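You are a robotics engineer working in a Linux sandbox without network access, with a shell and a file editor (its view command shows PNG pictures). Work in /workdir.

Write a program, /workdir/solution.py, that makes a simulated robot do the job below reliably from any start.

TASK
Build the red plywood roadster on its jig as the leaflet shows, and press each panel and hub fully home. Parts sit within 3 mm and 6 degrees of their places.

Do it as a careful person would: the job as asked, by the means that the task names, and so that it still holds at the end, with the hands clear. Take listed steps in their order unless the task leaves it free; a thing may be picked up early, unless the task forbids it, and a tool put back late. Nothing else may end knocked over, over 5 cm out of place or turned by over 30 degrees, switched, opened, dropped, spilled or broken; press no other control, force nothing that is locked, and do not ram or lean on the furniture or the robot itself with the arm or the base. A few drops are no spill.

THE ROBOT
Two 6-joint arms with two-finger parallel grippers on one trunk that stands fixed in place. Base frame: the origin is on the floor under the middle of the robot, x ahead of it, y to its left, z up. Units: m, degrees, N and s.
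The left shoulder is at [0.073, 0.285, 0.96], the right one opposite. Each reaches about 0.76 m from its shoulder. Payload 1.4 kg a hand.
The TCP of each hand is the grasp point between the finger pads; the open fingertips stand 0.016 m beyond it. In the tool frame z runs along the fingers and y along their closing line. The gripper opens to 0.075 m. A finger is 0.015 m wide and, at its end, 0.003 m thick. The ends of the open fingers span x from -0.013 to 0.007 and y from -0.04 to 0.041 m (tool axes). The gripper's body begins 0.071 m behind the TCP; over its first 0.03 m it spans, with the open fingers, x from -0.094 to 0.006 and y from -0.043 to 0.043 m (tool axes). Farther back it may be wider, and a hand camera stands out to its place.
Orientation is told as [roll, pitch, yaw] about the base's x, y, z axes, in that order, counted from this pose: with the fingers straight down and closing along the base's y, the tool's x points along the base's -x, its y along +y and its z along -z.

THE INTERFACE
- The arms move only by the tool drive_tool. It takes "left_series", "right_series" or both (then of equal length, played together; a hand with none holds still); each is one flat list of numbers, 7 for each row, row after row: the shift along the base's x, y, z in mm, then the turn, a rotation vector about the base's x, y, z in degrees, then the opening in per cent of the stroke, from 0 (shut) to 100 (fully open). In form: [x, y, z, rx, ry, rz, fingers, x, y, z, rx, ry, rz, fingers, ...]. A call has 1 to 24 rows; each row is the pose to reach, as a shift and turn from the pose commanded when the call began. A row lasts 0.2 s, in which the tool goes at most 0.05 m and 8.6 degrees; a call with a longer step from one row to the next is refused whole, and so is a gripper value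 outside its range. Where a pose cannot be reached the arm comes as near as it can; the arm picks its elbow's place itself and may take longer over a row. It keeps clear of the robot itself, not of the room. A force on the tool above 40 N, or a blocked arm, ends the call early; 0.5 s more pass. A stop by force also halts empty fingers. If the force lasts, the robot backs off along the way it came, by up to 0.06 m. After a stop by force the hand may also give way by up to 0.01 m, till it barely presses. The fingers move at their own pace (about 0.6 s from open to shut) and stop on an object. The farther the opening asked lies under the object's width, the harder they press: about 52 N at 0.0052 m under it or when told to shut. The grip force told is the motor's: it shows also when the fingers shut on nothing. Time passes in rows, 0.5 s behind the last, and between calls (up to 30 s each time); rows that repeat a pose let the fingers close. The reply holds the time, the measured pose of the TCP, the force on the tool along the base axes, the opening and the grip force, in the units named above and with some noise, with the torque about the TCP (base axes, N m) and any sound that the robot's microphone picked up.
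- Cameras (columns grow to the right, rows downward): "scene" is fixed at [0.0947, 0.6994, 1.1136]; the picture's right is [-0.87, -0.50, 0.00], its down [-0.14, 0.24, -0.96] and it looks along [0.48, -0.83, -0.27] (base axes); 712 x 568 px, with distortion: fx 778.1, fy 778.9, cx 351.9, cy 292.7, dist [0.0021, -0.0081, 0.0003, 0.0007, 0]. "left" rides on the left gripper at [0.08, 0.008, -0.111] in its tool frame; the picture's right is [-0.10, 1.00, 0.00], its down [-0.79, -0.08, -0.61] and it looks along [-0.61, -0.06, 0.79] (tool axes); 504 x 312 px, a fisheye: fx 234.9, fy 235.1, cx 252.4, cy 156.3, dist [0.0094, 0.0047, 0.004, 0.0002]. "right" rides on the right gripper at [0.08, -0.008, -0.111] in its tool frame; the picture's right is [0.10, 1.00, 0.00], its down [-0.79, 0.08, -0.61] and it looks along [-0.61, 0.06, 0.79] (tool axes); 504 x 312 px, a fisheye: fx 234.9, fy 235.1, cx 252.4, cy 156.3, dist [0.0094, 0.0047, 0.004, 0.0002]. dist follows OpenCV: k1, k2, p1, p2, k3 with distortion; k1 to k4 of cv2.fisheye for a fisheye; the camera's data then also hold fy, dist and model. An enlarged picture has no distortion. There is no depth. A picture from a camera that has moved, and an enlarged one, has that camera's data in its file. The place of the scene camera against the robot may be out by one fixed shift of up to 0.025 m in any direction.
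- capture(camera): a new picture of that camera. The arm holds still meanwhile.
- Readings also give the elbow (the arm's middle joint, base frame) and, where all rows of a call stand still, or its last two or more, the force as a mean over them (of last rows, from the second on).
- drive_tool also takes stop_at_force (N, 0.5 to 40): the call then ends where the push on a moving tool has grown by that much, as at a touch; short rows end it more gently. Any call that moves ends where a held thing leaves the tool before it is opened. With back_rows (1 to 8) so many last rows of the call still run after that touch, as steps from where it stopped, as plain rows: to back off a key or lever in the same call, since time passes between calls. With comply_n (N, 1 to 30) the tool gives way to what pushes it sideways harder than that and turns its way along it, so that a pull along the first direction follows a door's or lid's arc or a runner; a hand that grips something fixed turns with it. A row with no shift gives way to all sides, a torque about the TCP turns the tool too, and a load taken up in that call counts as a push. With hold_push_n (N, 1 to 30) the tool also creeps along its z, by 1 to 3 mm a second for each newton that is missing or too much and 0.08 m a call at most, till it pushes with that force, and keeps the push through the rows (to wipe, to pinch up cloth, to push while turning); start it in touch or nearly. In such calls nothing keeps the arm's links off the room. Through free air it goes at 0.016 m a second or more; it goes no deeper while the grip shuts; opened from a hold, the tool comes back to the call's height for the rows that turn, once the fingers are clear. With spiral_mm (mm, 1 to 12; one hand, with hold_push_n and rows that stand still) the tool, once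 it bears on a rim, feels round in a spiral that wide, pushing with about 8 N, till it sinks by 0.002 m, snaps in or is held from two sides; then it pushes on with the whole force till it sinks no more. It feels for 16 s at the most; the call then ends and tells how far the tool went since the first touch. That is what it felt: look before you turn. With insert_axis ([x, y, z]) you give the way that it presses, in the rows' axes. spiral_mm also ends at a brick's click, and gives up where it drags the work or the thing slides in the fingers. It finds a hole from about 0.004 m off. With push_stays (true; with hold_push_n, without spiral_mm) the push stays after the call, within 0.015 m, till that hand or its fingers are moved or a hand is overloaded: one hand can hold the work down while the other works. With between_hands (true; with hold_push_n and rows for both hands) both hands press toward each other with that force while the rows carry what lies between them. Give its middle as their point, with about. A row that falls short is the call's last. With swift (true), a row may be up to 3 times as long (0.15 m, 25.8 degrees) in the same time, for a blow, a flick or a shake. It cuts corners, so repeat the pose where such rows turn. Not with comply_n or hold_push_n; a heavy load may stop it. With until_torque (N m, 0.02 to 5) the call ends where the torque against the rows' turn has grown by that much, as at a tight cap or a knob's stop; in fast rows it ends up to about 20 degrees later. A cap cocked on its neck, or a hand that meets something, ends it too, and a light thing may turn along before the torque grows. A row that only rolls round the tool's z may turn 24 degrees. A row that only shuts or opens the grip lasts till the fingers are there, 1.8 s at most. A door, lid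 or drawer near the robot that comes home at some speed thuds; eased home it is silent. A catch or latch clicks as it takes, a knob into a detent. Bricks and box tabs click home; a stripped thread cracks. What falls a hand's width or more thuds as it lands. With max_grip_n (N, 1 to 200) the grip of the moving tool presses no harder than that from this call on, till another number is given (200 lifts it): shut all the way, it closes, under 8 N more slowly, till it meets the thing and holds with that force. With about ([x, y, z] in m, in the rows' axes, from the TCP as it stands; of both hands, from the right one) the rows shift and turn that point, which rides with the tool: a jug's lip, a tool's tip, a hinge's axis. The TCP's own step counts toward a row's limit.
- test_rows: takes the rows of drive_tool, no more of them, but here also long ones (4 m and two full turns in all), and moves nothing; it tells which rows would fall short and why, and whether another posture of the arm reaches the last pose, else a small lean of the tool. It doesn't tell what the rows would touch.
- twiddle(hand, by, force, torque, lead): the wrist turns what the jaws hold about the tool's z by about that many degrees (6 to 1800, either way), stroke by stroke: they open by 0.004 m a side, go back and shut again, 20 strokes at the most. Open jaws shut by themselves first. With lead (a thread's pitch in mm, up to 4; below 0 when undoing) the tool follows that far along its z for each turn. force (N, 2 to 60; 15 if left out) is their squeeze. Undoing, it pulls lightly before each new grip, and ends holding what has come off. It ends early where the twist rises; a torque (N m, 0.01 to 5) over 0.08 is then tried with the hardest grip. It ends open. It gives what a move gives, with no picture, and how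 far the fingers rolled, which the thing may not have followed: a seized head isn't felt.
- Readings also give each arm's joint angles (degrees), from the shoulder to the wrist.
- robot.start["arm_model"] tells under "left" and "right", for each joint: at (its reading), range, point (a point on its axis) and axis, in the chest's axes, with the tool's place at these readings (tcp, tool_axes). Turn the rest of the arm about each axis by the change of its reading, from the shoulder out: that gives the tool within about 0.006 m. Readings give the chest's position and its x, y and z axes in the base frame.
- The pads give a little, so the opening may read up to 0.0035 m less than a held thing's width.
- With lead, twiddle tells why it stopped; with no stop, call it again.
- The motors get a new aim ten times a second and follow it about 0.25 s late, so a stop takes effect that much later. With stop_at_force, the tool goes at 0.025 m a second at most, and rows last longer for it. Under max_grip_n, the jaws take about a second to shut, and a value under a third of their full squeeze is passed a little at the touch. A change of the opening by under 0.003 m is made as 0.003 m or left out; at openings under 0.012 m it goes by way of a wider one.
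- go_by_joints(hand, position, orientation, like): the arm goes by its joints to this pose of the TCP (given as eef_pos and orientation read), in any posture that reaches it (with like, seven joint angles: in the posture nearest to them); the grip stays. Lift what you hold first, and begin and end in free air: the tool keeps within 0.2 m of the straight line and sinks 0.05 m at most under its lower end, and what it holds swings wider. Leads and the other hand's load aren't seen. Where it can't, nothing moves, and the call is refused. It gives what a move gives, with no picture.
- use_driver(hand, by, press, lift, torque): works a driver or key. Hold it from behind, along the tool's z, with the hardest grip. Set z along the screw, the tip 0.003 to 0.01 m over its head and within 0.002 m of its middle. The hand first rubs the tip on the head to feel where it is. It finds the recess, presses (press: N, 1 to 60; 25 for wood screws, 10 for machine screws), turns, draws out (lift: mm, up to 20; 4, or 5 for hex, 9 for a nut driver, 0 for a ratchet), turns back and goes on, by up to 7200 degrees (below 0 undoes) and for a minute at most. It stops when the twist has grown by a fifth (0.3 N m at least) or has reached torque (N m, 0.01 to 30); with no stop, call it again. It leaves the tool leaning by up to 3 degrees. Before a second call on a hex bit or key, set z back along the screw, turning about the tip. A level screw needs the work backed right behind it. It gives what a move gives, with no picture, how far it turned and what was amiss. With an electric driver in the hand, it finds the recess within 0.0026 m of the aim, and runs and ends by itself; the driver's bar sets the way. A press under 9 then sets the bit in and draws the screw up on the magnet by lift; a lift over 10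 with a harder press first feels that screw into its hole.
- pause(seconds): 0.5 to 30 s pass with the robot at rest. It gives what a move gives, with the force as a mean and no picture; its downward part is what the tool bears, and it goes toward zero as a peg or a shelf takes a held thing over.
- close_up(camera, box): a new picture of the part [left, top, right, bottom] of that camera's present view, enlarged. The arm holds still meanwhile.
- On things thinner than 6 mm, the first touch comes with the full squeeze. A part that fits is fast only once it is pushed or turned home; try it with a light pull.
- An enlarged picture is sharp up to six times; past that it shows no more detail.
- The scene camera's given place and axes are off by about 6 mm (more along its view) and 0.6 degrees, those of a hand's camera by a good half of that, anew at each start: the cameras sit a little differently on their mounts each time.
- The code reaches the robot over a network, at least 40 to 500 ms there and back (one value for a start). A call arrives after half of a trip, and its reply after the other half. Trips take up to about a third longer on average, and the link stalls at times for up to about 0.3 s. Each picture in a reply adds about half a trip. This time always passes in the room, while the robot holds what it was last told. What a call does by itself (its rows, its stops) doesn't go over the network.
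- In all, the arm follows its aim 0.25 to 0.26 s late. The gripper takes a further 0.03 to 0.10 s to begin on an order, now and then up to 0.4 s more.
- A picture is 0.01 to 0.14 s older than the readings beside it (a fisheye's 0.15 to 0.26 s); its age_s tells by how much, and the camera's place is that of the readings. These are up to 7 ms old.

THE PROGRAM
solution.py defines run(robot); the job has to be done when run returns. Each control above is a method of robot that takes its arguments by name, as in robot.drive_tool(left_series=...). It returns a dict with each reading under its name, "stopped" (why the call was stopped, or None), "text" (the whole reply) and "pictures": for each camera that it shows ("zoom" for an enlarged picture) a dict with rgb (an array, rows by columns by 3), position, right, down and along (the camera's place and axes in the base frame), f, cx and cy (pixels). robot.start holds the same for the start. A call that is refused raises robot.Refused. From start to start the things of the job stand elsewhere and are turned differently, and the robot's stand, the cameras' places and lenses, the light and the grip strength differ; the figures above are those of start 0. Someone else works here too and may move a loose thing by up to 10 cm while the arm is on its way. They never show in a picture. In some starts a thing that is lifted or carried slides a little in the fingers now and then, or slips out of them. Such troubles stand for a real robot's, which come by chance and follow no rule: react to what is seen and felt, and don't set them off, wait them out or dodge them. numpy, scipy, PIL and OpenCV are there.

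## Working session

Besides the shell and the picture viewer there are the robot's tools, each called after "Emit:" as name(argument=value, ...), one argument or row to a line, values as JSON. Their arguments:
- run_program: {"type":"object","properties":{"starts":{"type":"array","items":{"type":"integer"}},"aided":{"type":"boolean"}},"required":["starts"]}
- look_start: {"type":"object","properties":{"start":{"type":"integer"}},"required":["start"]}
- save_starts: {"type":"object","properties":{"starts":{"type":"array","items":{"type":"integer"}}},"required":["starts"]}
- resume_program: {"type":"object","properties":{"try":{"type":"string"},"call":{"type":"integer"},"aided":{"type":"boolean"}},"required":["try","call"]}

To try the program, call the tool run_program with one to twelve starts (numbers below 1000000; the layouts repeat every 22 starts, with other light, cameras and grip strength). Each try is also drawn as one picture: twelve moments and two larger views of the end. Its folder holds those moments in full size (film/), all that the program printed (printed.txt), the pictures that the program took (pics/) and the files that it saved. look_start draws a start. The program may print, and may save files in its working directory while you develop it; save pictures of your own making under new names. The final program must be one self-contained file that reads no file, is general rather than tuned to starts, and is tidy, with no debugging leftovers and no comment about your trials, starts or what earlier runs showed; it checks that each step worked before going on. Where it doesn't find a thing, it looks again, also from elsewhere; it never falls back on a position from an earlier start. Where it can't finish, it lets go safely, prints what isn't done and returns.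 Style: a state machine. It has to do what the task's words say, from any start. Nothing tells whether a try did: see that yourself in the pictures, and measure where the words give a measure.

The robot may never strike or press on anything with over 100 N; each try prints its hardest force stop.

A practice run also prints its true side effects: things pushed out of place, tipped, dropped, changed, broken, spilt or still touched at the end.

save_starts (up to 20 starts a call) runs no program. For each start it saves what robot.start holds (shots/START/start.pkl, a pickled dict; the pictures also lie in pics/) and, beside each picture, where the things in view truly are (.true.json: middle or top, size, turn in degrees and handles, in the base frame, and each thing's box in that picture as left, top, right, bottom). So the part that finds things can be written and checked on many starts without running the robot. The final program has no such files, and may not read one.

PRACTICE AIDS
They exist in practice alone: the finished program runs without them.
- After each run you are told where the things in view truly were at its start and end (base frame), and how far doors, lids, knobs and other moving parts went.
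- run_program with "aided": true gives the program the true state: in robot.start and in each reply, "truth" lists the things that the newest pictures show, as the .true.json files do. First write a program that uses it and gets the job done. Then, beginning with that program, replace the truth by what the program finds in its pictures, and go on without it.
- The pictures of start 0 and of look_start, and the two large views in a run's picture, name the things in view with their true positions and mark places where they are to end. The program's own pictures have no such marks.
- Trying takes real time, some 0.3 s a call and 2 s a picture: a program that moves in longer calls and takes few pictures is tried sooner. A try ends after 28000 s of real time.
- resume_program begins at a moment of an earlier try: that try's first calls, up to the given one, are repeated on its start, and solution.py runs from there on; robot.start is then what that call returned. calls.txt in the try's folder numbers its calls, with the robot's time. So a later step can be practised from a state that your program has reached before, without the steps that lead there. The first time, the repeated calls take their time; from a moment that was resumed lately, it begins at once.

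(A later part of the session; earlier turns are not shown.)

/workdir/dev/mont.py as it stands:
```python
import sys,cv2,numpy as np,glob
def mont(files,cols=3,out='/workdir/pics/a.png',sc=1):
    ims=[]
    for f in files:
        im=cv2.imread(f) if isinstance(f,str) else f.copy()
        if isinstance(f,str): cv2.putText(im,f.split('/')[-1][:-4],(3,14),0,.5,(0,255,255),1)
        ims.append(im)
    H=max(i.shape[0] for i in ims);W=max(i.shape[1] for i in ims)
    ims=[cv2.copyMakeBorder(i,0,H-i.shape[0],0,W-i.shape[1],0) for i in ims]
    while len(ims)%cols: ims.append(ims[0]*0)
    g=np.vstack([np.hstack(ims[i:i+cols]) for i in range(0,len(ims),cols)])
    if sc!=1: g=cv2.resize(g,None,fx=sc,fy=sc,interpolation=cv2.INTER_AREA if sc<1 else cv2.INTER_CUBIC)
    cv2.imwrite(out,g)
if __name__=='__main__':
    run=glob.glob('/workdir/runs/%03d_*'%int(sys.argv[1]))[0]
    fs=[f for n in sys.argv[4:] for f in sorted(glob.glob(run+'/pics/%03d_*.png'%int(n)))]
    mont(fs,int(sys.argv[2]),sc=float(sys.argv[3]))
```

```bash
cd /workdir; cat src/80_cell.py
```

```text
# -------------------------------------------------------------------------------------------------------------- cell

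OUTLOOKS = [(390, 340, 1000, 0), (420, 340, 1010, 22), (400, 200, 990, 20), (430, 430, 970, 12), (480, 260, 960, 35)]
SURE_FIT, ROOM = 0.46, 30.0


def widened(points, margin):
    return np.vstack([points + sign * margin * axis for sign in (-1, 1) for axis in (X, Y, Z)])


def verdict(fits):
    """The mean quality of some matches, each counted by its support."""
    weights = np.array([min(fit.support, 300) for fit in fits])
    return weights @ [fit.quality for fit in fits] / (weights.sum() + 2)


class Cell:
    """The robot in its workplace: free travel, and looking at things."""

    def __init__(self, robot):
        self.world = World()
        self.rig = Rig(robot, self.world)
        self.found, self.contents, self.calibrated = {}, dict(POCKETS), []

    def obstacles(self, *exempt):
        """Everything but the arms, what they hold, and some more bodies."""
        riding = [body for arm in self.rig.arms for body in arm.solids]
        return [body for body in self.world.scene if body not in riding and body not in exempt]

    def travel(self, arm, goal):
        """Takes an arm through free air to some joints, by a bow that keeps it clear, and slowly where it is narrow."""
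        if slack(goal) < -3:
            raise Trouble(f"the {arm.name} arm cannot reach that far")
        obstacles = self.obstacles() + self.rig.other(arm).solids
        shares = (1 - np.cos(np.linspace(0, np.pi, int(np.abs(goal - arm.joints).max() / 2.2) + 9)))[:, None] / 2
        homeward = REST - (arm.joints + goal) / 2
        bows = [-lift * np.eye(6)[1] for lift in (0, 4, 8, 14, 22)] + [share * homeward for share in (0.4, 0.7, 1)]
        bows += [np.nan_to_num(arm.joints_for(arm.tool_at(end) @ shift(0, 0, -back)) - end)
                 for end in (goal, arm.joints) for back in (40, 90)]

        def gap(joints):
            return clearance(arm.phantom(joints, arm.width, arm.load), obstacles, ROOM)

        first, last, best = gap(arm.joints), gap(goal), (np.inf,)
        for number in range(80):
            bow = bows[number] if number < len(bows) else best[1] + RANDOM.normal(0, (8, 8, 12, 15, 15, 20))
            ahead = np.clip((shares - 0.12) / 0.76, 0, 1) if bow.any() else shares
            path = arm.joints + ahead * (goal - arm.joints) + bow * np.minimum(1, 4 * np.minimum(shares, 1 - shares))
            lengths = norm(np.diff([arm.tool_at(joints)[:3, 3] for joints in path], axis=0))
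            run = np.r_[0, np.cumsum(lengths)]
            wanted = np.minimum(first + 0.3 * run, last + 0.3 * (run[-1] - run)).clip(0, ROOM) - 3
            lack, gaps = 100.0 * (slack(path).min() < min(slack(goal), slack(arm.joints), 1) - 1), []
            for joints, want in zip(path, wanted):
                if lack < best[0]:
                    gaps.append(gap(joints))
                    lack = max(lack, (want - gaps[-1]) * (1 + 3 * (gaps[-1] < 3)))
            if lack < min(best[0], 25) and not arm.can_aim(arm.leaning(path, np.sign(np.gradient(path, axis=0)))):
                lack += 25
            if lack < best[0]:
                best = lack, bow, path, lengths, np.maximum(gaps[1:], 0)
            if best[0] <= 0.1 * max(number - len(bows), 0):
                break
        lack, _, path, lengths, gaps = best
        if lack > 15 and min(np.abs(end - REST).max() for end in (arm.joints, goal)) > 4:
            self.rest(arm)
            return self.travel(arm, goal)
        if lack >= 25:
            raise Trouble(f"the {arm.name} arm finds no free way")
        note("  travel", arm.name, round(lack, 1), gaps.min().round(1))
        rows = np.r_[0, np.cumsum(np.maximum(lengths / (8 + 1.2 * gaps), np.abs(np.diff(path, axis=0)).max(1) / 5))]
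        moments = np.linspace(0, rows[-1], int(rows[-1]) + 3)[1:]
        arm.glide(np.transpose([np.interp(moments, rows, joint) for joint in path.T]))

    def rest(self, arm):
        if np.abs(arm.joints - REST).max() > 4:
            self.travel(arm, REST)

    def recognise(self, views, anchor, bodies=None, least=0.33):
        """Matches a body to views, and takes a good result over; the less expected, the better it has to be."""
        fit = self.world.match(views, anchor, bodies)
        fit.good = fit.quality >= least + 0.012 * min(fit.surprise, 30) and fit.support >= 12
        fit.quality -= 0.012 * np.clip(fit.surprise - 10, 0, 20)
        if fit.good:
            self.world.accept(fit)
        return fit

    def group(self, body):
        return [body] + [member for member in self.world.carried(body) if member.shape is not None]

    def follow(self, views, body):
        """Matches a body with what it carries to some views; where they speak against it, once more on the guess that
        it has moved. Tells whether it was seen, or None if too little of it shows to tell."""
        before = self.world.state()
        fits = [self.recognise([view], body, self.group(body)) for view in views]
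        if verdict(fits) < 0.42 and max(fit.support for fit in fits) >= 25:
            after = self.world.state()
            self.world.restore(before)
            if body.carrier is None:
                self.world.blur(body, (8, 8, 0), (0, 0, 5))
            elif body.carrier.name == "tool":
                self.world.shake(body, body.carrier.pose @ shift(PINCH), (3, 0.1, 3), (1.5, 9, 1.5))
            else:
                self.world.blur(body, 2, 3)
            order = np.argsort([-fit.support for fit in fits])
            anew = [self.recognise([views[k]], body, self.group(body), SURE_FIT) for k in order]
            if verdict(anew) > max(0.55, verdict(fits) + 0.15):
                return True
            self.world.restore(after)
        if verdict(fits) > 0.3 and any(fit.good for fit in fits):
            return True
        return None if sum(fit.support for fit in fits) < 35 else False

    def find_spin(self, hub, views):
        """Sees how a hub's hole is turned, which its rim does not tell, and takes that over if it is clearly new."""
        pose, scores = hub.pose, {}
        for angle in range(-90, 90, 5):
            hub.pose = pose @ turn(angle * Y)
            totals = np.array([0.0, 5.0])
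            for outline in (Outline(view, self.world.scene, [hub], fine=True) for view in views):
                weights = outline.weights * (norm(outline.points - hub.middle) < 9)
                if weights.any():
                    totals += weights @ outline.search(4).matches(2.0), weights.sum()
            scores[angle] = totals[0] / totals[1]
        best, hub.pose = max(scores, key=scores.get), pose
        note("  spin", best, scores[best], scores[0])
        if scores[best] > max(0.5, scores[0] + 0.3):
            hub.pose = pose @ turn(best * Y)
            self.world.blur(hub, 0.3, (1, 6, 1))
            self.follow(views, hub)

    def calibrate(self, arm):
        """Finds how the camera sits on its mount, from the fingers that it sees."""
        for opening, depth in ((STROKE, -30), (34, -12)):
            arm.grip(opening)
            corners = [(7, side * (opening / 2 + 8), z) for side in (-1, 1) for z in (FINGERTIP + 3, depth)]
            self.recognise([arm.view(apply(arm.tool.pose, corners))], arm.jaws, arm.hand.fingers, 0.28)
        self.calibrated.append(arm)

    def suppose(self, kind, pose):
        body = self.world.add(Body(kind, SHAPES[kind], pose), (12, 12, 0.5), (0.1, 0.1, 4))
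        for name, local in self.contents[kind]:
            self.world.add(Body(name, SHAPES[name], local, body), *(STANDING if "rack" in kind else LYING))
        return body

    def mislay(self, holder):
        """Forgets where a rack or stand is, but not what is in it."""
        self.contents[holder.name] = [(part.name, part.usual) for part in self.world.carried(holder)]
        self.world.remove(self.found.pop(holder.name))

    def compare(self, view, kind, pose):
        """The better match to a view of a thing at a pose or turned half round, and the pose that this gives."""
        trials = []
        for half_turn in (0, 180):
            body = self.suppose(kind, pose @ turn(half_turn * Z))
            fit = self.world.match([view], body, self.group(body))
            trials.append((fit, view.camera.pose @ fit.seen))
            self.world.remove(body)
        fit, seen = max(trials, key=lambda trial: trial[0].quality * min(trial[0].support, 30))
        return fit, shift(*seen[:2, 3], TABLE_HEIGHT) @ turn(heading(seen[:, 0]) * Z)

    def discover(self, arm, view, kind):
        """Looks for a thing on the table in a wide view, and makes sure of it in an enlarged one."""
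        look = LOOKS[kind]
        support = look.support * (len(self.contents[kind]) + 1) / (len(POCKETS[kind]) + 1)
        for spot in places(colour_map(view, self.world.scene, look.height), look.size, look.inside, look.outside, 3):
            fit, pose = self.compare(view, kind, spot)
            if fit.quality > 0.5 and fit.support > 0.7 * support:
                corners = [(u, v, 20) for u, v in np.array(rectangle(-0.6, 0.6, -0.6, 0.6)) * look.size]
                fit, pose = self.compare(arm.view(apply(pose, corners)), kind, pose)
                note("  discover", kind, round(fit.quality, 2), round(fit.support), pose[:2, 3])
                if fit.quality > look.quality and fit.support > 1.3 * support:
                    fit.anchor = self.found[kind] = self.suppose(kind, pose)
                    self.world.accept(fit)
                    return

    def look_out(self, arm, outlook):
        """Takes a wide view of the table from an outlook, and brings what is known up to date with it."""
        x, y, z, tilt = outlook
        self.travel(arm, backward(arm.side, shift(x, y * arm.side, z) @ turn(-tilt * Y) @ DOWN))
        arm.grip(12)
        view = arm.view()
        for body in self.found.values():
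            self.recognise([view], body, self.group(body), SURE_FIT)
        return view

    def missing(self):
        return [kind for kind in LOOKS if kind not in self.found and self.contents[kind]]

    def look_round(self):
        """Finds the jig, the racks and the stands that are missing, from as many outlooks as it takes."""
        for outlook, arm in itertools.product(OUTLOOKS, self.rig.arms[::-1]):
            if self.missing() or arm not in self.calibrated:
                view = self.look_out(arm, outlook)
                for kind in self.missing():
                    if kind == "jig" or "jig" in self.found:
                        self.discover(arm, view, kind)
                if arm not in self.calibrated:
                    self.calibrate(arm)
        for arm in self.rig.arms:
            self.rest(arm)
        for body in self.found.values():
            points = np.vstack([member.probes for member in self.group(body)])
            self.recognise([self.rig.overseer.view(widened(points, 12))], body, self.group(body), SURE_FIT)

    def close_views(self, points):
        """Enlarged views of some points, from all the cameras that have them in sight."""
        eyes = sorted(self.rig.arms, key=lambda arm: norm(arm.tool.pose[:3, 3] - points.mean(0))) + [self.rig.overseer]
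        return [eye.view(points) for eye in eyes if eye.lens.shows(eye.lens.project(points.mean(0)), 15)]

    def confirm(self, part, poses, views):
        """Tries poses of a part against some views, and keeps the best if it fits."""
        before = self.world.state()
        trials = [(0.5, before)]
        for pose in poses:
            self.world.put(part, part.carrier, pose, 3, 7)
            fits = [self.recognise([view], part, least=0.38) for view in views]
            if any(fit.good for fit in fits):
                fits = [self.recognise([view], part, least=0.38) for view in views]
            support = sum(fit.support for fit in fits)
            trials.append((verdict(fits) * support / (support + 20), self.world.state()))
            note("  confirm", trials[-1][0], round(support), part.middle, part.pose[2, :3])
            self.world.restore(before)
        best = max(trials, key=lambda trial: trial[0])[1]
        self.world.restore(best)
        return best is not before

    def seek(self, part, last):
        """Looks all over the table for a part that has got lost at some pose, from as many outlooks as it takes."""
        near, radius = apply(last, part.shape.middle), part.shape.radius
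        for outlook, far in zip(OUTLOOKS, itertools.count(max(650, self.found["jig"].pose[0, 3] + 170), 40)):
            views = [self.look_out(arm, outlook) for arm in self.rig.arms] + [self.rig.overseer.view()]
            clues, relief = [Clues(view, self.world.scene, far) for view in views], Relief(self.obstacles())
            for _ in range(4):
                for rough in stray_poses(clues, relief, part.shape, near, 250)[:1]:
                    spot = apply(rough, part.shape.middle)
                    views = self.close_views(widened(spot[None], radius + 25))
                    closer = [Clues(view, self.world.scene, far) for view in views]
                    poses = stray_poses(closer, relief, part.shape, spot, radius + 15) if views else []
                    note("  spot", spot, len(poses))
                    poses = distinct(part.shape, poses, 2 if radius < 20 else 6)
                    if self.confirm(part, [trial for pose in poses for trial in readings(part, pose, last)], views):
                        self.lay(part, relief.laid(part))
                        return True
                    for clue in clues:
                        clue.dismiss(spot, min(radius + 6, 40))
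        return False

    def lay(self, part, flat):
        """Takes a part to lie flat if it is seen nearly so."""
        off = difference(flat @ shift(part.shape.middle), part.pose @ shift(part.shape.middle))
        note("  lay", off)
        if norm(off[:3]) < 3 and norm(off[3:]) < 3 + 60 / part.shape.radius:
            self.world.put(part, self.world.table, flat)
            self.world.shake(part, shift(part.middle), (3, 3, 0.2), (0.3, 0.3, 4))
```

```bash
cd /workdir/dev; cat mv.py; python3 mv.py ../runs/051_start175 4 0.6 1335 1340 1341 1342 1356 1357 1358 1426 2>&1 | tail -2
```

```text
# mv.py run cols scale n n n ... : montage of overlays
import sys,glob,os
from mont import mont
r=glob.glob('/workdir/runs/%s'%sys.argv[1])[0]
mont([f for f in [r+'/v%04d.jpg'%int(n) for n in sys.argv[4:]] if os.path.exists(f)],int(sys.argv[2]),'/tmp/m.png',float(sys.argv[3]))
```

```bash
cd /workdir/dev; rm -f /tmp/m.png; python3 mv.py 051_start175 4 0.6 1335 1340 1341 1342 1356 1357 1358 1426 2>&1 | tail -2; ls -la /tmp/m.png
```

```text
-rw-r--r-- 1 agent agent 1159844 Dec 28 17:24 /tmp/m.png
```

View /tmp/m.png

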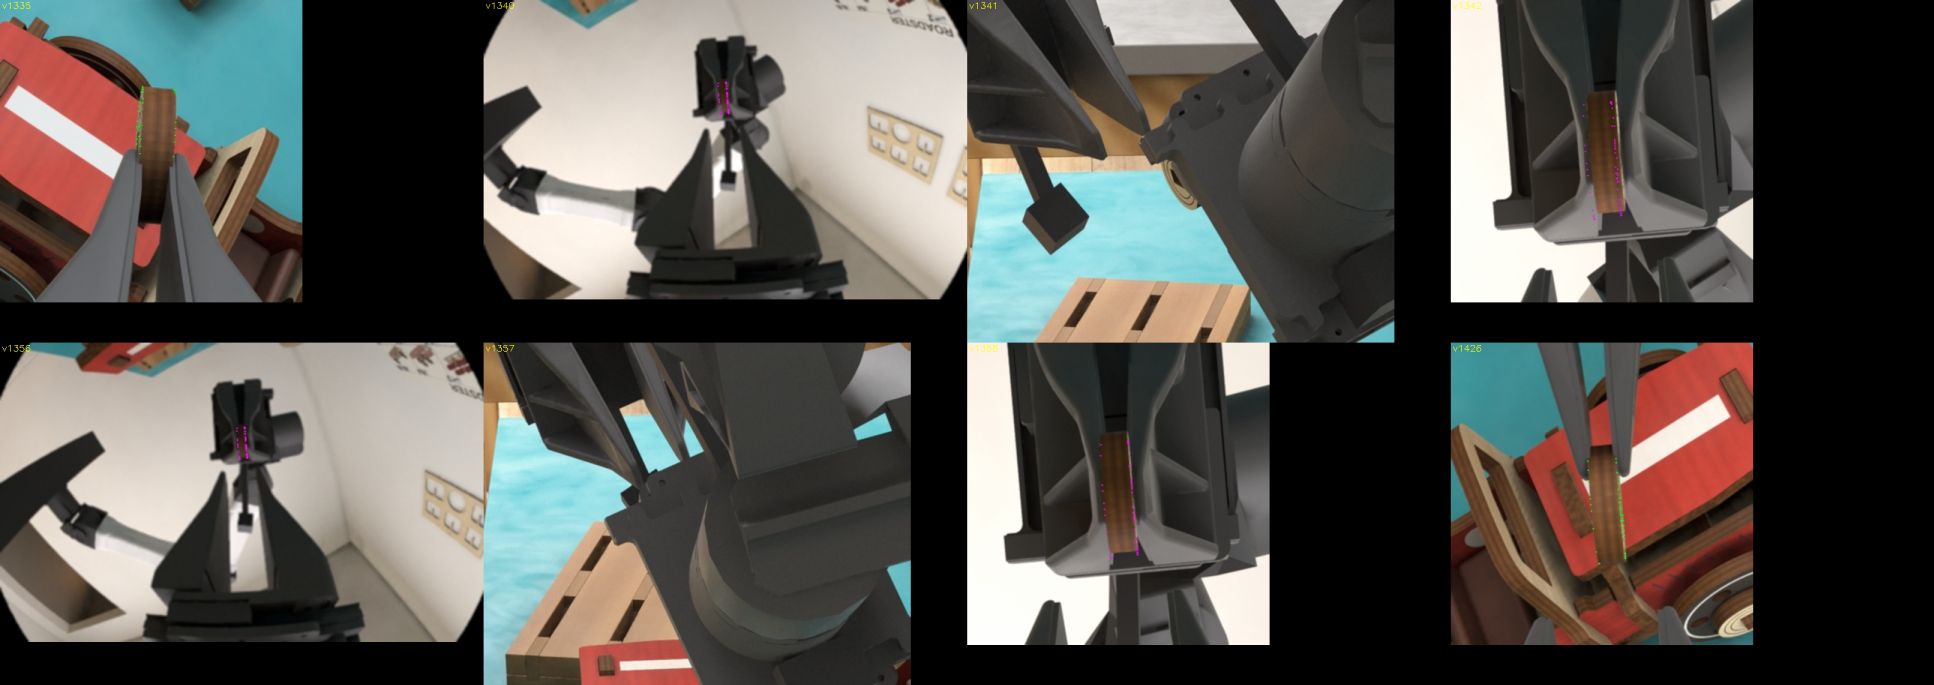

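```bash
cd /workdir; cat src/40_vision.py | sed -n 60,210p
```

```text
        origin = view.camera.pose[:3, 3]
        kept = [body.shape.sharp | (not fine) for body in bodies]
        points = np.vstack([apply(body.pose, body.shape.points[keep]) for body, keep in zip(bodies, kept)])
        tangents = np.vstack([body.shape.tangents[keep] @ body.pose[:3, :3].T for body, keep in zip(bodies, kept)])
        owners = np.repeat(np.arange(len(bodies)), [keep.sum() for keep in kept])
        pixels = view.project(points)
        chosen = np.flatnonzero(view.shows(pixels))
        rays = points[chosen] - origin
        chosen = chosen[cast(scene, origin, unit(rays))[0] > norm(rays) - 0.4]
        along = view.project(points[chosen] + tangents[chosen]) - pixels[chosen]
        across = unit(along)[:, ::-1] * (1, -1)
        keys = np.c_[pixels[chosen] // cell, np.round(np.arctan2(across[:, 1], across[:, 0]) % np.pi * 1.5)]
        first = np.unique(keys, axis=0, return_index=True)[1]
        chosen, across = chosen[first], across[first]

        offsets = np.array([-1.25, -0.4, 0.4, 1.25]) * gap
        probes = pixels[chosen, None] + offsets[:, None] * across[:, None]
        _, colour, normal, _ = cast(scene, origin, view.rays(probes.reshape(-1, 2)))
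        tone = tones(shaded(colour, normal)).reshape(-1, 4, 3)
        step = tone[:, 2] - tone[:, 1]
        clutter = norm(tone[:, 0] - tone[:, 1]) + norm(tone[:, 3] - tone[:, 2])
        good = (norm(step) > 0.2) & (clutter < 0.5 * norm(step)) & (colour.reshape(-1, 4) != NOTHING).all(1)
        if not any(body.shape.slabs[0].face == HAND for body in bodies):
            good &= (colour.reshape(-1, 4) != HAND).all(1)
        chosen = chosen[good]

        self.view, self.gap = view, gap
        self.points, self.pixels, self.owners = points[chosen], pixels[chosen], owners[chosen]
        self.across, self.step = across[good], step[good]
        self.weights = np.clip(norm(self.step) / 0.7, 0, 1)
        self.slopes = np.stack([view.project(self.points + axis) - self.pixels for axis in (X, Y, Z)], -1)

    def flow(self, pivot):
        """How each point moves in the picture when the bodies shift and turn about the pivot."""
        return np.concatenate([self.slopes, np.radians(np.cross((self.points - pivot)[:, None], self.slopes))], -1)

    def search(self, reach, count=4):
        """Finds the likeliest edges in the picture within reach of each point: their offsets and agreements."""
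        margin = int(np.ceil(self.gap)) + 1
        steps = np.arange(-reach - margin, reach + margin + 1)
        line = self.pixels[:, None] + steps[:, None] * self.across[:, None]
        along = self.across[:, None, ::-1] * (1, -1)
        profile = sum(self.view.sample(line + side * along) for side in (-1, 0, 1)) / 3
        slope = norm(np.gradient(profile, axis=1))
        before, here, after = (slope[:, margin + k:len(steps) - margin + k] for k in (-1, 0, 1))
        tone, span = tones(profile), margin - 1
        seen = tone[:, margin + span:len(steps) - margin + span] - tone[:, margin - span:-margin - span]
        score = agreement(seen, self.step[:, None]) * ((here >= before) & (here > after))
        score *= self.view.shows(line[:, margin:-margin], 2)
        offset = steps[margin:-margin] + np.clip(0.5 * (after - before) / (2 * here - before - after + 1e-6), -1, 1)
        best = np.argsort(-score, axis=1)[:, :count]
        self.offsets, self.scores = np.take_along_axis(offset, best, 1), np.take_along_axis(score, best, 1)
        return self

    def matches(self, tolerance):
        return (self.scores * np.exp(-0.5 * (self.offsets / tolerance) ** 2)).max(1)


def settle(outlines, pivot, doubt, done, start, widths):
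    """The motion that brings outlines onto the edges found, given the doubt about a pose already moved by done."""
    rows = np.vstack([np.einsum("ni,nij->nj", outline.across, outline.flow(pivot)) for outline in outlines])
    offsets, scores, weights = (np.concatenate([getattr(outline, name) for outline in outlines])
                                for name in ("offsets", "scores", "weights"))
    prior, motion = np.linalg.inv(doubt), start
    worth = weights * min(0.3, 25 / weights.sum())
    for width in widths:
        misses = offsets - (rows @ motion)[:, None]
        belief = scores * np.exp(-0.5 * (misses / width) ** 2)
        belief *= (worth / (belief.sum(1) + 0.15) / (0.5 * width) ** 2)[:, None]
        information = rows.T @ (rows * belief.sum(1)[:, None]) + prior
        motion = motion + np.linalg.solve(information, rows.T @ (belief * misses).sum(1) - prior @ (motion + done))
    misses = offsets - (rows @ motion)[:, None]
    quality = np.average((scores * np.exp(-0.5 * (misses / 1.2) ** 2)).max(1), weights=weights)
    return motion, quality, np.linalg.inv(information)


def first_guesses(outline, pivot, doubt, count):
    """Motions under which a whole outline lies on like edges of the picture, searched as wide as the doubt goes."""
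    view, chosen = outline.view, np.random.default_rng(0).permutation(len(outline.pixels))[:260]
    flow, across, weights = outline.flow(pivot)[chosen], outline.across[chosen], outline.weights[chosen]
    mean = flow.mean(0)
    scatter = mean @ doubt @ mean.T
    gain = doubt @ mean.T @ np.linalg.inv(scatter)
    rest = doubt - gain @ mean @ doubt
    draws = np.random.default_rng(1).multivariate_normal(np.zeros(6), rest, 16, check_valid="ignore")
    strain = np.sqrt(np.mean(np.einsum("nij,kj->kni", flow, draws) ** 2))
    reach = 2.6 * np.sqrt(np.diag(scatter)) + 2
    stride = max(1.5, reach.max() / 18)
    draws = np.vstack([np.zeros(6), draws[:int(np.clip(8 * (strain / stride - 0.5), 0, 16))]])
    grid = np.stack(np.meshgrid(*[np.arange(-r, r + stride, stride) for r in reach]), -1).reshape(-1, 2)
    distance = np.einsum("ni,ij,nj->n", grid, np.linalg.inv(scatter + np.eye(2)), grid)
    grid, distance = grid[distance < 9], distance[distance < 9]
    tone, span = tones(cv2.GaussianBlur(view.rgb, (0, 0), 0.45 * stride)), max(1.5, 0.9 * stride)
    found = []
    for draw in draws:
        pixels = (outline.pixels[chosen] + flow @ draw)[:, None] + grid
        seen = view.sample(pixels + span * across[:, None], tone) - view.sample(pixels - span * across[:, None], tone)
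        score = weights @ agreement(seen, outline.step[chosen, None]) / weights.sum() - 0.004 * distance
        for _ in range(3):
            best = score.argmax()
            found.append((score[best], draw + gain @ grid[best]))
            score[norm(grid - grid[best]) < 2.5 * stride] = -1
    found.sort(key=lambda guess: -guess[0])
    return [motion for _, motion in found[:count]], stride


class Fit:
    """How well bodies matched a picture, on how much edge, and the doubt that is left."""

    def __init__(self, quality=0.0, support=0.0, doubt=None):
        self.quality, self.support, self.doubt, self.surprise = quality, support, doubt, 0.0


def align(views, scene, bodies, move, pivot, doubt, guesses=3):
    """Matches bodies to views. move(pose) is to displace the bodies against the cameras by that pose."""

    def outlines(reach, fine):
        found = [Outline(view, scene, bodies, 1.5 if view.bend is not None else 2.0, fine) for view in views]
        return [outline.search(reach) for outline in found if len(outline.pixels) > 5]

    def refine(done, reach, widths, fine):
        found = outlines(reach, fine)
        if not found:
            return done, Fit()
        motion, quality, left = settle(found, pivot, doubt, done, np.zeros(6), widths)
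        move(twist(motion, pivot))
        return done + motion, Fit(quality, sum(outline.weights.sum() for outline in found), left)

    found = outlines(2, False)
    if not found:
        return Fit()
    starts, stride = first_guesses(max(found, key=lambda outline: len(outline.pixels)), pivot, doubt, guesses)
    width = max(2.5, 1.3 * stride)
    trials = []
    for start in starts:
        move(twist(start, pivot))
        done, fit = refine(start, int(2.5 * width), np.geomspace(width, 1.2, 14), False)
        move(inverse(twist(done - start, pivot) @ twist(start, pivot)))
        trials.append((fit.quality - 0.004 * done @ np.linalg.solve(doubt, done), done))
        if fit.quality > 0.72:
            break
    done = max(trials, key=lambda trial: trial[0])[1]
    move(twist(done, pivot))
    done, fit = refine(done, 6, np.geomspace(2.5, 1.0, 10), False)
    done, fit = refine(done, 3, np.geomspace(1.3, 0.8, 6), all(view.bend is None for view in views))
    fit.surprise = done @ np.linalg.solve(doubt, done)
    return fit
```

```bash
cd /workdir; cat src/70_planner.py
```

```text
# ----------------------------------------------------------------------------------------------------------- planner

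FINGERTIP, SPIN_COST = 16.0, 2.0
SIGHT = np.array([(x, y, FINGERTIP) for x in (-12, 3, 18) for y in (-14, 0, 14)], float)
TIP_CORNERS = np.array([(5.5, 0, FINGERTIP), (7, 0, FINGERTIP - 1.5), (-4, 0, FINGERTIP), (-7, 0, FINGERTIP - 1.5)])


class Place:
    """Where a part belongs on the car. It goes in along way, and at each gate, so many mm from home, has to find a
    slot by moving along an axis. It may be let go at loose mm. The last push leans toward the middle of the jig.
    Behind it may be the place of a part that it is to hold on."""

    def __init__(self, name, kind, position, way, gates, loose, flips=(), spins=1, behind=None):
        self.name, self.kind, self.way, self.gates, self.entry, self.loose = name, kind, way, gates, gates[0][0], loose
        self.level, self.behind = way @ Z == 0, behind
        self.push = unit(way - 0.15 * Z if self.level else way - 0.12 * np.sign(position[1]) * Y)
        self.poses = [shift(*position) @ turn(180 * flip) @ turn(360 * k / spins * Y)
                      for flip in (0 * Z, *flips) for k in range(spins)]


def leaflet():
    """The places in the order of the leaflet's steps; within a step, the tail's come first."""
    corners = [(f"{end} {hand}", x, side) for end, x in zip(("rear", "front"), AXLES[::-1])
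               for hand, side in SIDES.items()]
    wheels = [Place(f"{name} wheel", "wheel", (x, side * 47.2, AXLE_HEIGHT), -side * Y, [(15.3, X)], 2, [Z], 36)
              for name, x, side in corners]
    hubs = [Place(f"{name} hub", "hub", (x, side * 54, AXLE_HEIGHT), -side * Y, [(8.5, X)], 0, [Z], 2, wheel)
            for (name, x, side), wheel in zip(corners, wheels)]
    crossing = [(36, Y), (14, X), (5, X)]
    return [*(Place(f"{hand} side", "side", (0, side * TRACK, 0), -Z, [(20, Y), (11, X), (6, Y)], 2)
              for hand, side in SIDES.items()),
            Place("rear wall", "wall", (REAR_WALL_X, 0, 0), -Z, crossing, 2, [Z]),
            Place("front wall", "wall", (FRONT_WALL_X, 0, 0), -Z, crossing, 2, [Z]),
            Place("tailboard", "tailboard", (TAILBOARD_X, 0, 0), -Z, crossing, 2),
            Place("radiator", "radiator", (RADIATOR_X, 0, 0), -Z, crossing, 2),
            Place("rear deck", "rear deck", (76, 0, 47), -Z, [(8, X)], 1),
            Place("engine cover", "engine cover", (-69.5, 0, 47), -Z, [(8, X)], 1),
            Place("windscreen", "windscreen", (WINDSCREEN_X, 0, 0), -Z, [(40, Y), (18, X), (5, X)], 2),
            *wheels, *hubs]


class Grasp:
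    """A pose of the tool in a part's frame, with the part's width there and the opening to come at it with.
    Where the part turns as the fingers shut, the tool comes at it in another pose. Not all are fit to put it in."""

    def __init__(self, pose, width, play, cost, approach=None, fit=True):
        self.fit = fit
        self.pose, self.width, self.opening, self.cost = pose, width, min(width + 2 * play, STROKE), cost
        self.approach = pose if approach is None else approach


def grasps(spot, axis, width, depth, play, cost=0.0, about=-Z, angles=range(-70, 71, 5)):
    """The grasps that close along an axis on a spot, with the fingertips by a depth beyond it."""
    for angle, sign in itertools.product(angles, (1, -1)):
        along = apply(turn(angle * axis), about)
        pose = frame(np.cross(sign * axis, along), sign * axis, spot) @ shift(-1, 0, depth - FINGERTIP)
        yield Grasp(pose, width, play, cost)


def rim_grasps(radius, depth, slants, fit=True):
    for angle, slant in itertools.product(range(0, 360, 30), slants):
        out = apply(turn(angle * Y), Z)
        for grasp in grasps(radius * out, Y, 6, depth, 6, about=-out, angles=[slant]):
            yield Grasp(grasp.pose, 6, 6, abs(slant) / 60, fit=fit)


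def panel_grasps(tab):
    return [*grasps((0, 0, 48.5), Y, 2 * tab, 3, 6), *grasps((0, 0, 43), X, 6, 5, 6, 1.0, angles=range(-60, 61, 15))]


def side_grasps():
    found = [grasp for x, z in ((-85, 26), (-54, 26), (-25, 26), (0, 24), (61, 26), (88, 26))
             for grasp in grasps((x, 0, z), Y, 6, 6, 6, abs(x) / 40, angles=range(-60, 61, 10))]
    for first, second in itertools.pairwise(STATIONS):
        middle = (first + second) / 2
        found += grasps((middle, 0, 30), X, second - first - 6.4, 5, 1.6, 1.5 + abs(middle) / 40)
    return found


def cover_grasps(middle, end):
    square = [grasp for about in (-Z, Z) for grasp in grasps((middle, 0, 0), Y, 56, 4, 6, 1.5, about)]
    askew = [Grasp(grasp.pose, 56, 10, 3.5 + abs(skew) / 8, turn(skew * Z) @ grasp.pose)
             for grasp in square[:len(square) // 2] for skew in (-32, -24, -16, -8, 8, 16, 24, 32)]
    return [*square, *askew, *grasps((end, 0, 0), Z, 6, 5, 6, 2.0, -np.sign(end) * X, range(-60, 61, 20))]


def tip_grasps(spot, axis, width, play, toward, most=70):
    """The grasps that close along an axis, with the foremost corners of the fingertips as far toward as a spot."""
    for lean, sign in itertools.product(range(-most, most + 1, 10), (1, -1)):
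        pose = frame(np.cross(sign * axis, apply(turn(lean * axis), toward)), sign * axis, spot)
        yield Grasp(pose @ shift(-TIP_CORNERS[np.argmax(apply(pose, TIP_CORNERS) @ toward)]), width, play, 0)


def in_pocket(part):
    return part.name == "hub" and part.carrier.name == "wheel rack"


def pocket_grasps(hub):
    """The grasps across the level diameter of a hub in its rack, as it stands or after it has been spun there."""
    up = hub.pose[2, :3]
    upright = turn(heading(up[[2, 0]]) * Y)
    for way, tilt in itertools.product((Y, -Y), (5, 10, 15, 20)):
        pose = turn(tilt * np.cross(way, Z)) @ frame(way, np.cross(way, Z))
        corners = apply(pose, TIP_CORNERS)
        pose = upright @ shift((1.3 - (corners @ way).max()) * way - (3.3 + corners[:, 2].min()) * Z) @ pose
        yield Grasp(pose, 26, 4, (tilt / 20) ** 2)
        for spin in (*range(-50, -5, 5), *range(10, 55, 5)):
            yield Grasp(turn(spin * Y) @ pose, 26, 4, (tilt / 20) ** 2 + SPIN_COST, pose)


def spans(slab):
    """The ways across a cut-out from an edge to another that is parallel to it: middle, direction and width."""
    found = {}
    for start, run, normal in zip(slab.starts, slab.runs, slab.normals):
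        count = int(norm(run) / 18 + 0.8)
        spots = start + (np.arange(count)[:, None] + 0.5) / max(count, 1) * run
        for spot, other in itertools.product(spots, np.flatnonzero(slab.normals @ normal < -0.985)):
            width = (spot - slab.starts[other]) @ normal
            along = (spot - width * normal - slab.starts[other]) @ unit(slab.runs[other])
            if 5 < width < 62 and 2 < along < norm(slab.runs[other]) - 2:
                middle = spot - width / 2 * normal
                span = apply(slab.pose, (*middle, 0)), slab.pose[:3, :2] @ normal, width
                found.setdefault((*np.round(middle / 12), round(width / 3)), span)
    return list(found.values())


def edge_grasps(slab):
    """Grasps across the thickness all round a part, to pass it on by."""
    hull = wound(cv2.convexHull(slab.rings[0].astype(np.float32))[:, 0], 1)
    for start, run in zip(hull, np.roll(hull, -1, axis=0) - hull):
        inward, count = unit(run[::-1] * (-1, 1)), int(norm(run) / 25 + 0.55)
        for spot in start + 6 * inward + (np.arange(count)[:, None] + 0.5) / max(count, 1) * run:
            if slab.colour_at(spot + np.array(circle(0, 0, 3.5, 6))).all():
                spot, about = apply(slab.pose, (*spot, 0)), slab.pose[:3, :2] @ inward
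                for grasp in grasps(spot, slab.pose[:3, 2], 6, 4, 6, about=about, angles=(-30, 0, 30)):
                    yield Grasp(grasp.pose, 6, 6, 0.5 + norm(spot - (0, 0, 20)) / 50, fit=False)


def shoves(holder, way, near):
    """The poses of the shut fingers beside a rack or stand, from which to push it along a way, best near a point."""
    outline, way = np.array(rectangle(-1, 1, -1, 1)) * holder.shape.extent[:2], way @ holder.pose[:3, :3]
    for start, run in zip(outline, np.roll(outline, -1, axis=0) - outline):
        inward = unit(np.r_[-run[1], run[0], 0])
        spots = np.linspace(start, start + run, int(norm(run) / 10))[1:-1] if inward @ way > 0.6 else ()
        for spot, lean in itertools.product(spots, (0, 12, 24)):
            spot, over = np.r_[spot, 6] - (9 + lean / 5) * inward, turn(lean * np.cross(Z, way))
            for grasp in tip_grasps(spot, apply(over, way), 0, 0, apply(over, -Z), 50):
                yield Grasp(grasp.pose, 0, 0, norm(apply(holder.pose, spot) - near) / 25 + lean / 20)


def diameters(width):
    return [((0, 0, 0), apply(turn(angle * Y), X), width) for angle in range(0, 180, 15)]


def hub_grasps():
    """The grasps across a hub's diameters. Those that show the camera only its rim cost more."""
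    for (_, axis, width), way in itertools.product(diameters(26), (Y, -Y)):
        for grasp in tip_grasps(1.3 * way, axis, width, 4, way, 80):
            grasp.cost = max(0, 2 - 6 * abs(unit(apply(grasp.pose, (80, 0, -111)))[1]))
            yield grasp


def roomy(kind, choices, gap=-0.5):
    """Those of some grasps in which neither hand meets the part with its camera, its body or its open fingers."""
    hands, part = [Hand(Body("ghost", None), side) for side in SIDES.values()], [Body(kind, SHAPES[kind])]
    return [grasp for grasp in choices if clearance(hands[0].at(grasp.approach, grasp.opening)[:2], part, 1) > gap
            and all(clearance(hand.at(grasp.pose, grasp.opening)[2:], part, 12) >= 12 for hand in hands)]


GRASPS = {
    "side": roomy("side", side_grasps()),
    "wall": panel_grasps(15),
    "radiator": panel_grasps(10),
    "tailboard": panel_grasps(6),
    "windscreen": [*grasps((0, 0, 80), X, 6, 6, 6, angles=range(-60, 61, 10)), *grasps((0, 0, 76), Y, 69, 10, 6, 4)],
    "engine cover": roomy("engine cover", cover_grasps(-6, -38)),
    "rear deck": roomy("rear deck", [*cover_grasps(-1, 33), *grasps((12, 0, 0), Y, 56, 3.5, 6)]),
    "wheel": list(rim_grasps(21, 5, range(-55, 56, 5))),
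    "hub": list(hub_grasps()),
}
PRESSING = {"engine cover": list(grasps((-22, 0, 0), Y, 54.5, 3.5, 6))}
PASSING = {kind: roomy(kind, edge_grasps(SHAPES[kind].slabs[0])) for kind in GRASPS}
PASSING.update(wheel=GRASPS["wheel"][::9], hub=list(rim_grasps(9.5, 3.5, range(-40, 41, 10), False)))


def discourage(kind, missed):
    """Makes the grasps that are like a missed one cost more than the others."""
    alike = [grasp for grasp in GRASPS[kind] if grasp.width == missed.width]
    for grasp in alike if len(alike) < len(GRASPS[kind]) else ():
        grasp.cost += 3


@functools.cache
def stray_grasps(kind):
    """The grasps on the edges of a part that lies on either face. The wide ones may be askew till the fingers shut."""
    slab, found = SHAPES[kind].slabs[0], []
    ways = diameters(56) if kind == "wheel" else spans(slab)
    manners = ((0, 2), (0, 5), (15, 10), (-15, 10), (30, 15), (-30, 15))
    for (spot, axis, width), down, (skew, play) in itertools.product(ways, slab.pose[:3, 2] * [[1], [-1]], manners):
        if skew == 0 or width > 25 and kind != "wheel":
            swing = twist(np.r_[0, 0, 0, skew * down], np.array(spot))
            found += [Grasp(grasp.pose, width, play, abs(skew) / 5 + 4 / play, swing @ grasp.pose, False)
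                      for grasp in tip_grasps(spot + 1.6 * down, axis, width, 0, down)]
    return roomy(kind, found, 0.8)


def square_to(axes, offset):
    """What is left of an offset across some axes."""
    return offset - axes * (axes @ offset)[..., None]


def posture_cost(joints, tools):
    """How awkward postures are: close to a limit, with the wrist folded or the fingers far from upright."""
    margin = np.fmin(slack(joints), 0.02 * (joints[..., 2] - STRAIGHT) ** 2)
    tilt = np.degrees(np.arccos(np.clip(-tools[..., 2, 2], -1, 1)))
    cost = 22 / np.maximum(margin - 2, 0.5) + ((joints[..., 4] - 90) / 45) ** 2 + (tilt / 50) ** 2
    return np.where(margin > 2.5, cost, np.inf)


class Hold:
    """An arm's grasp on a part at a pose."""

    def __init__(self, arm, grasp, pose, cost):
        self.arm, self.grasp, self.pose, self.cost = arm, grasp, pose, cost


class Site:
    """Where a part is to be held: at any of some poses, with room for the hand at some offsets from there.
    The fingers come open to take it, or else hold it and are to let go with some play. They may have to push there.
    It has a cost if the camera's view is barred at the first two offsets, or if a level part would go on in jerks."""

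    def __init__(self, poses, offsets, obstacles, play=None, push=None, level=False):
        self.poses, self.offsets, self.obstacles, self.play = np.array(poses), offsets, obstacles, play
        self.push, self.level, self.crowdings = push, level, {}

    def tool(self, grasp):
        return grasp.approach if self.play is None else grasp.pose

    def stations(self, tools):
        """The tool at each offset. Open fingers come square to their closing line."""
        for offset in self.offsets:
            station = tools.copy()
            station[..., :3, 3] += square_to(tools[..., :3, 1], offset) if self.play is None else offset
            yield station

    def costs(self, arm, choices):
        tools = self.poses @ np.array([self.tool(grasp) for grasp in choices])[:, None]
        costs = np.max([posture_cost(arm.joints_for(station), tools) for station in self.stations(tools)], 0)
        costs += arm.handicap
        return costs if self.push is None else costs + norm(np.cross(tools[..., :3, 2], self.push)) ** 2

    def crowding(self, arm, grasp, tool):
        """The cost of having little room for the fingers and the hand, and things in front of the camera."""
        fingers, hand, hidden = 6.0, 18.0, []
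        for station in self.stations(tool):
            bodies = arm.ghost.at(station, grasp.opening if self.play is None else grasp.width + 2 * self.play)
            fingers, hand = clearance(bodies[:2], self.obstacles, fingers), clearance(bodies[2:], self.obstacles, hand)
            if min(fingers, hand / 3) < 0.3:
                return np.inf
            eye = apply(station, arm.mount[:3, 3])
            rays = apply(station, SIGHT) - eye
            hidden.append(np.mean(cast(self.obstacles, eye, unit(rays))[0] < 0.7 * norm(rays)))
        cost = 4 / (fingers + 0.7) + 18 / (hand + 2) + 40 / (hand + 1) ** 2 - 1
        if not self.level:
            return cost + 3.5 * max(hidden[:2])
        rates = jacobian(arm.side, arm.joints_for(tool), apply(tool, PINCH))
        return cost + 30 * max(hidden[:2]) + 30 * jerkiness(rates, unit(self.offsets[1]))

    def known_crowding(self, arm, grasp, pose):
        tool = pose @ self.tool(grasp)
        key = arm.name, grasp.opening, np.round(tool + 0.0123, 1).tobytes()
        if key not in self.crowdings:
            self.crowdings[key] = self.crowding(arm, grasp, tool)
        return self.crowdings[key]

    def holds(self, arm, choices, count, source=None):
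        """The best holds here; given a source with one pose, only with grasps that also serve there."""
        costs = self.costs(arm, choices) + [[grasp.cost] for grasp in choices]
        costs = costs + source.costs(arm, choices) if source else costs
        found, tried, taken = [], len(self.crowdings), set()
        for index in np.argsort(costs, axis=None)[:np.isfinite(costs).sum()]:
            row, column = divmod(index, len(self.poses))
            enough = len(found) >= count and costs[row, column] > found[count - 1].cost - 0.6
            if enough or len(self.crowdings) > tried + 300:
                break
            grasp, pose = choices[row], self.poses[column]
            if row in taken:
                continue
            cost = costs[row, column] + (source.known_crowding(arm, grasp, source.poses[0]) if source else 0)
            cost += self.known_crowding(arm, grasp, pose) if np.isfinite(cost) else 0
            if np.isfinite(cost):
                taken.add(row)
                found = sorted(found + [Hold(arm, grasp, pose, cost)], key=lambda hold: hold.cost)
        return found[:count]


def meeting_poses():
    turns = Rotation.random(3000, random_state=0).as_matrix()
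    spots = np.array(list(itertools.product((390, 440, 490), (-60, 0, 60), (910, 950))), float)
    poses = np.tile(np.eye(4), (len(turns), 1, 1))
    poses[:, :3, :3], poses[:, :3, 3] = turns, spots[np.arange(len(poses)) % len(spots)]
    return poses


MEETING_POSES, HANDOVER_COST, BACK_OFF = meeting_poses(), 3.0, 50.0
BACKS = ((0, 0), (0, 20), (20, 0), (0, BACK_OFF), (BACK_OFF, 0))


def elbow_room(part, pair):
    """The least gap between the limbs of either arm and the other arm, at a meeting and a little way back from it."""
    gap = 30.0
    for backs in BACKS:
        tools = [part.pose @ hold.grasp.pose @ shift(0, 0, -back) for hold, back in zip(pair, backs)]
        first, second = (hold.arm.phantom(hold.arm.joints_for(tool), hold.grasp.opening, [])
                         for hold, tool in zip(pair, tools))
        gap = clearance(first[4:], second, clearance(second[4:], first, gap))
    return gap


def parting(part, pair):
    """The least gap to the other arm and the part, as either arm comes to a meeting from its rest or goes back."""
    gap = 20.0
    for hold, other in (pair, pair[::-1]):
        still = other.arm.phantom(other.arm.joints_for(part.pose @ other.grasp.pose), other.grasp.opening, [])
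        start = hold.arm.joints_for(part.pose @ hold.grasp.pose @ shift(0, 0, -BACK_OFF))
        for share in np.linspace(0, 0.8, 8) ** 2:
            moving = hold.arm.phantom(start + share * (REST - start), hold.grasp.opening, [])
            gap = clearance(moving, still + [part], gap)
    return max(gap, 0)


def meeting(part, given, taken, obstacles):
    """The best hold in the air for one arm to take a part from the other, if the two grasps leave each other room."""
    pair, gap, best = (given, taken), 20.0, None
    for backs in BACKS:
        gap = clearance(*[hold.arm.ghost.at(hold.grasp.pose @ shift(0, 0, -back), hold.grasp.opening)
                          for hold, back in zip(pair, backs)], gap)
    if gap < 4:
        return None
    poses = MEETING_POSES @ shift(-(given.grasp.pose[:3, 3] + taken.grasp.pose[:3, 3]) / 2)
    costs = sum(Site(poses, [0 * Z], []).costs(hold.arm, [hold.grasp])[0] - hold.arm.handicap for hold in pair)
    costs += HANDOVER_COST + 40 / gap + 0.3 * RANDOM.random(len(poses))
    for index in np.argsort(costs)[:min(20, np.isfinite(costs).sum())]:
        if best and best.cost < costs[index] + 1:
            break
        bones, bodies, free = [], [Body(part.name, part.shape, poses[index])], True
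        for hold in pair:
            tool = poses[index] @ hold.grasp.pose
            free &= slack(hold.arm.joints_for(tool @ shift(0, 0, -BACK_OFF))) > 5
            joints = links(hold.arm.side, hold.arm.joints_for(tool))[2:5, :3, 3]
            bones.append(np.vstack([np.linspace(a, b, 8) for a, b in itertools.pairwise(joints)]))
            bodies += hold.arm.ghost.at(tool, hold.grasp.opening)
        if free and norm(bones[0][:, None] - bones[1]).min() > 130 and clearance(bodies, obstacles, 30) >= 30:
            room = elbow_room(bodies[0], pair)
            if room > 12:
                cost = costs[index] + 100 / (parting(bodies[0], pair) + 5) + 90 / room - 7
                best = best if best and best.cost < cost else Hold(taken.arm, taken.grasp, poses[index], cost)
    return best


def route_cost(route):
    return sum(hold.cost for hold in route) if route and all(route) else np.inf


def handovers(part, routes, holds, obstacles, limit=40):
    """Routes that go on from some others to holds of the other arm, over a meeting in the air."""

    def promise(option):
        route, hold = option
        first, second = (apply(end.grasp.pose, (-30, 0, -60)) for end in (route[-1], hold))
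        return route_cost(route) + hold.cost + (min(norm(first - second) - 170, 30) / 30) ** 2

    longer = []
    for arm in holds:
        options = itertools.product([route for route in routes if route[-1].arm is not arm], holds[arm])
        longer += [[*route, meeting(part, route[-1], hold, obstacles), hold]
                   for route, hold in sorted(options, key=promise)[:limit]]
    return sorted(filter(all, longer), key=route_cost)


def best_route(rig, part, source, target, held=None):
    """The holds by which a part gets from its source, or from a present hold, to its target."""
    choices, passing, routes, racked = GRASPS[part.name], PASSING[part.name], [], in_pocket(part)
    direct = [held.grasp] if held else list(pocket_grasps(part)) if racked else choices
    for arm in [held.arm] * held.grasp.fit if held else rig.arms:
        for end in target.holds(arm, direct, 1, source):
            routes.append([held or Hold(arm, end.grasp, part.pose, 0), end])
    if min(map(route_cost, routes), default=np.inf) > 12:
        takings = choices * (not racked) + passing + (stray_grasps(part.name) if part.carrier.name == "table" else [])
        ends = {arm: target.holds(arm, choices, 60) for arm in rig.arms}
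        begun = [[held]] if held else [[hold] for arm in rig.arms for hold in source.holds(arm, takings, 8)]
        for count in (1, 2, 3):
            routes += handovers(part, begun, ends, target.obstacles)[:1]
            if count == 3 or min(map(route_cost, routes), default=np.inf) < 10 + 10 * count:
                break
            middles = {arm: [Hold(arm, grasp, None, grasp.cost) for grasp in passing] for arm in rig.arms}
            begun = handovers(part, begun, middles, target.obstacles, 60)
    best = min(routes, key=route_cost, default=None)
    return best and best[:1] + [hold for hold in best[1:] if hold.pose is not None]
```

```bash
cd /workdir; grep -nE 'TROUBLE|== ' runs/051_start172/log.txt | sed 's/^[0-9]*:\[\([0-9]*\) [0-9]*s\] */\1 /; s/  */ /g' | grep -vE 'width|push' | awk '$1>640' | cut -c1-130 | head -60
```

```text
677 == final rear deck True False [ 0.9 0.2 1. 0.2 -1. 0.3]
677 == again left 4.95
718 == final rear deck True True [-0. -0. 0.1 -0. 0. 0.1]
718 == engine cover 5.20 ['right', 'right']
780 == final engine cover True True [ 0. -0. 0.1 -0. -0. -0. ]
780 == windscreen 8.20 ['left', 'left']
855 == final windscreen True True [-0. 0. -0. -0. 0.1 0.1]
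855 TROUBLE Setback in make_room: the side rack is in the way and out of reach
863 TROUBLE Setback in make_room: the side rack is in the way and out of reach
869 == rear left wheel 14.40 ['left', 'left']
1146 TROUBLE Setback in insert: the rear left wheel does not go in
1166 TROUBLE Setback in offer: the rear left wheel is out of sight
1232 == final rear left wheel True False [ 1.2 0.3 -0.1 -3.9 -2. -1. ]
1232 == rear right wheel 5.60 ['right', 'right']
1295 == final rear right wheel True False [ 0.4 0.1 -0.7 -0.3 -4.2 0.5]
1295 == front left wheel 5.20 ['right', 'right']
1353 == final front left wheel True False [ 0.5 0.1 -0.9 -0.2 -0.4 -0.1]
1353 == front right wheel 3.80 ['right', 'right']
1408 == final front right wheel True False [-0.3 0.1 -0.9 0.1 5.1 0. ]
1416 == rear left hub 25.80 ['right', 'left', 'left']
1497 TROUBLE Setback in insert: the rear left hub is out of sight
1537 == final rear left hub None True [-0. -0. 0. 0. -0. -0.]
1546 == rear right hub 12.30 ['right', 'right']
1564 == rear right hub 11.00 ['right', 'right']
1633 == final rear right hub True True [ 0. -0.1 0. -0. 0. -0. ]
1642 == front left hub 18.00 ['right', 'right']
1666 == front left hub 16.30 ['right', 'right']
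1723 == final front left hub True True [ 0. -0.1 -0. 0. 0. -0. ]
1731 == front right hub 9.40 ['right', 'right']
1807 == final front right hub True True [-0. -0. -0. 0. 0. -0.]
```

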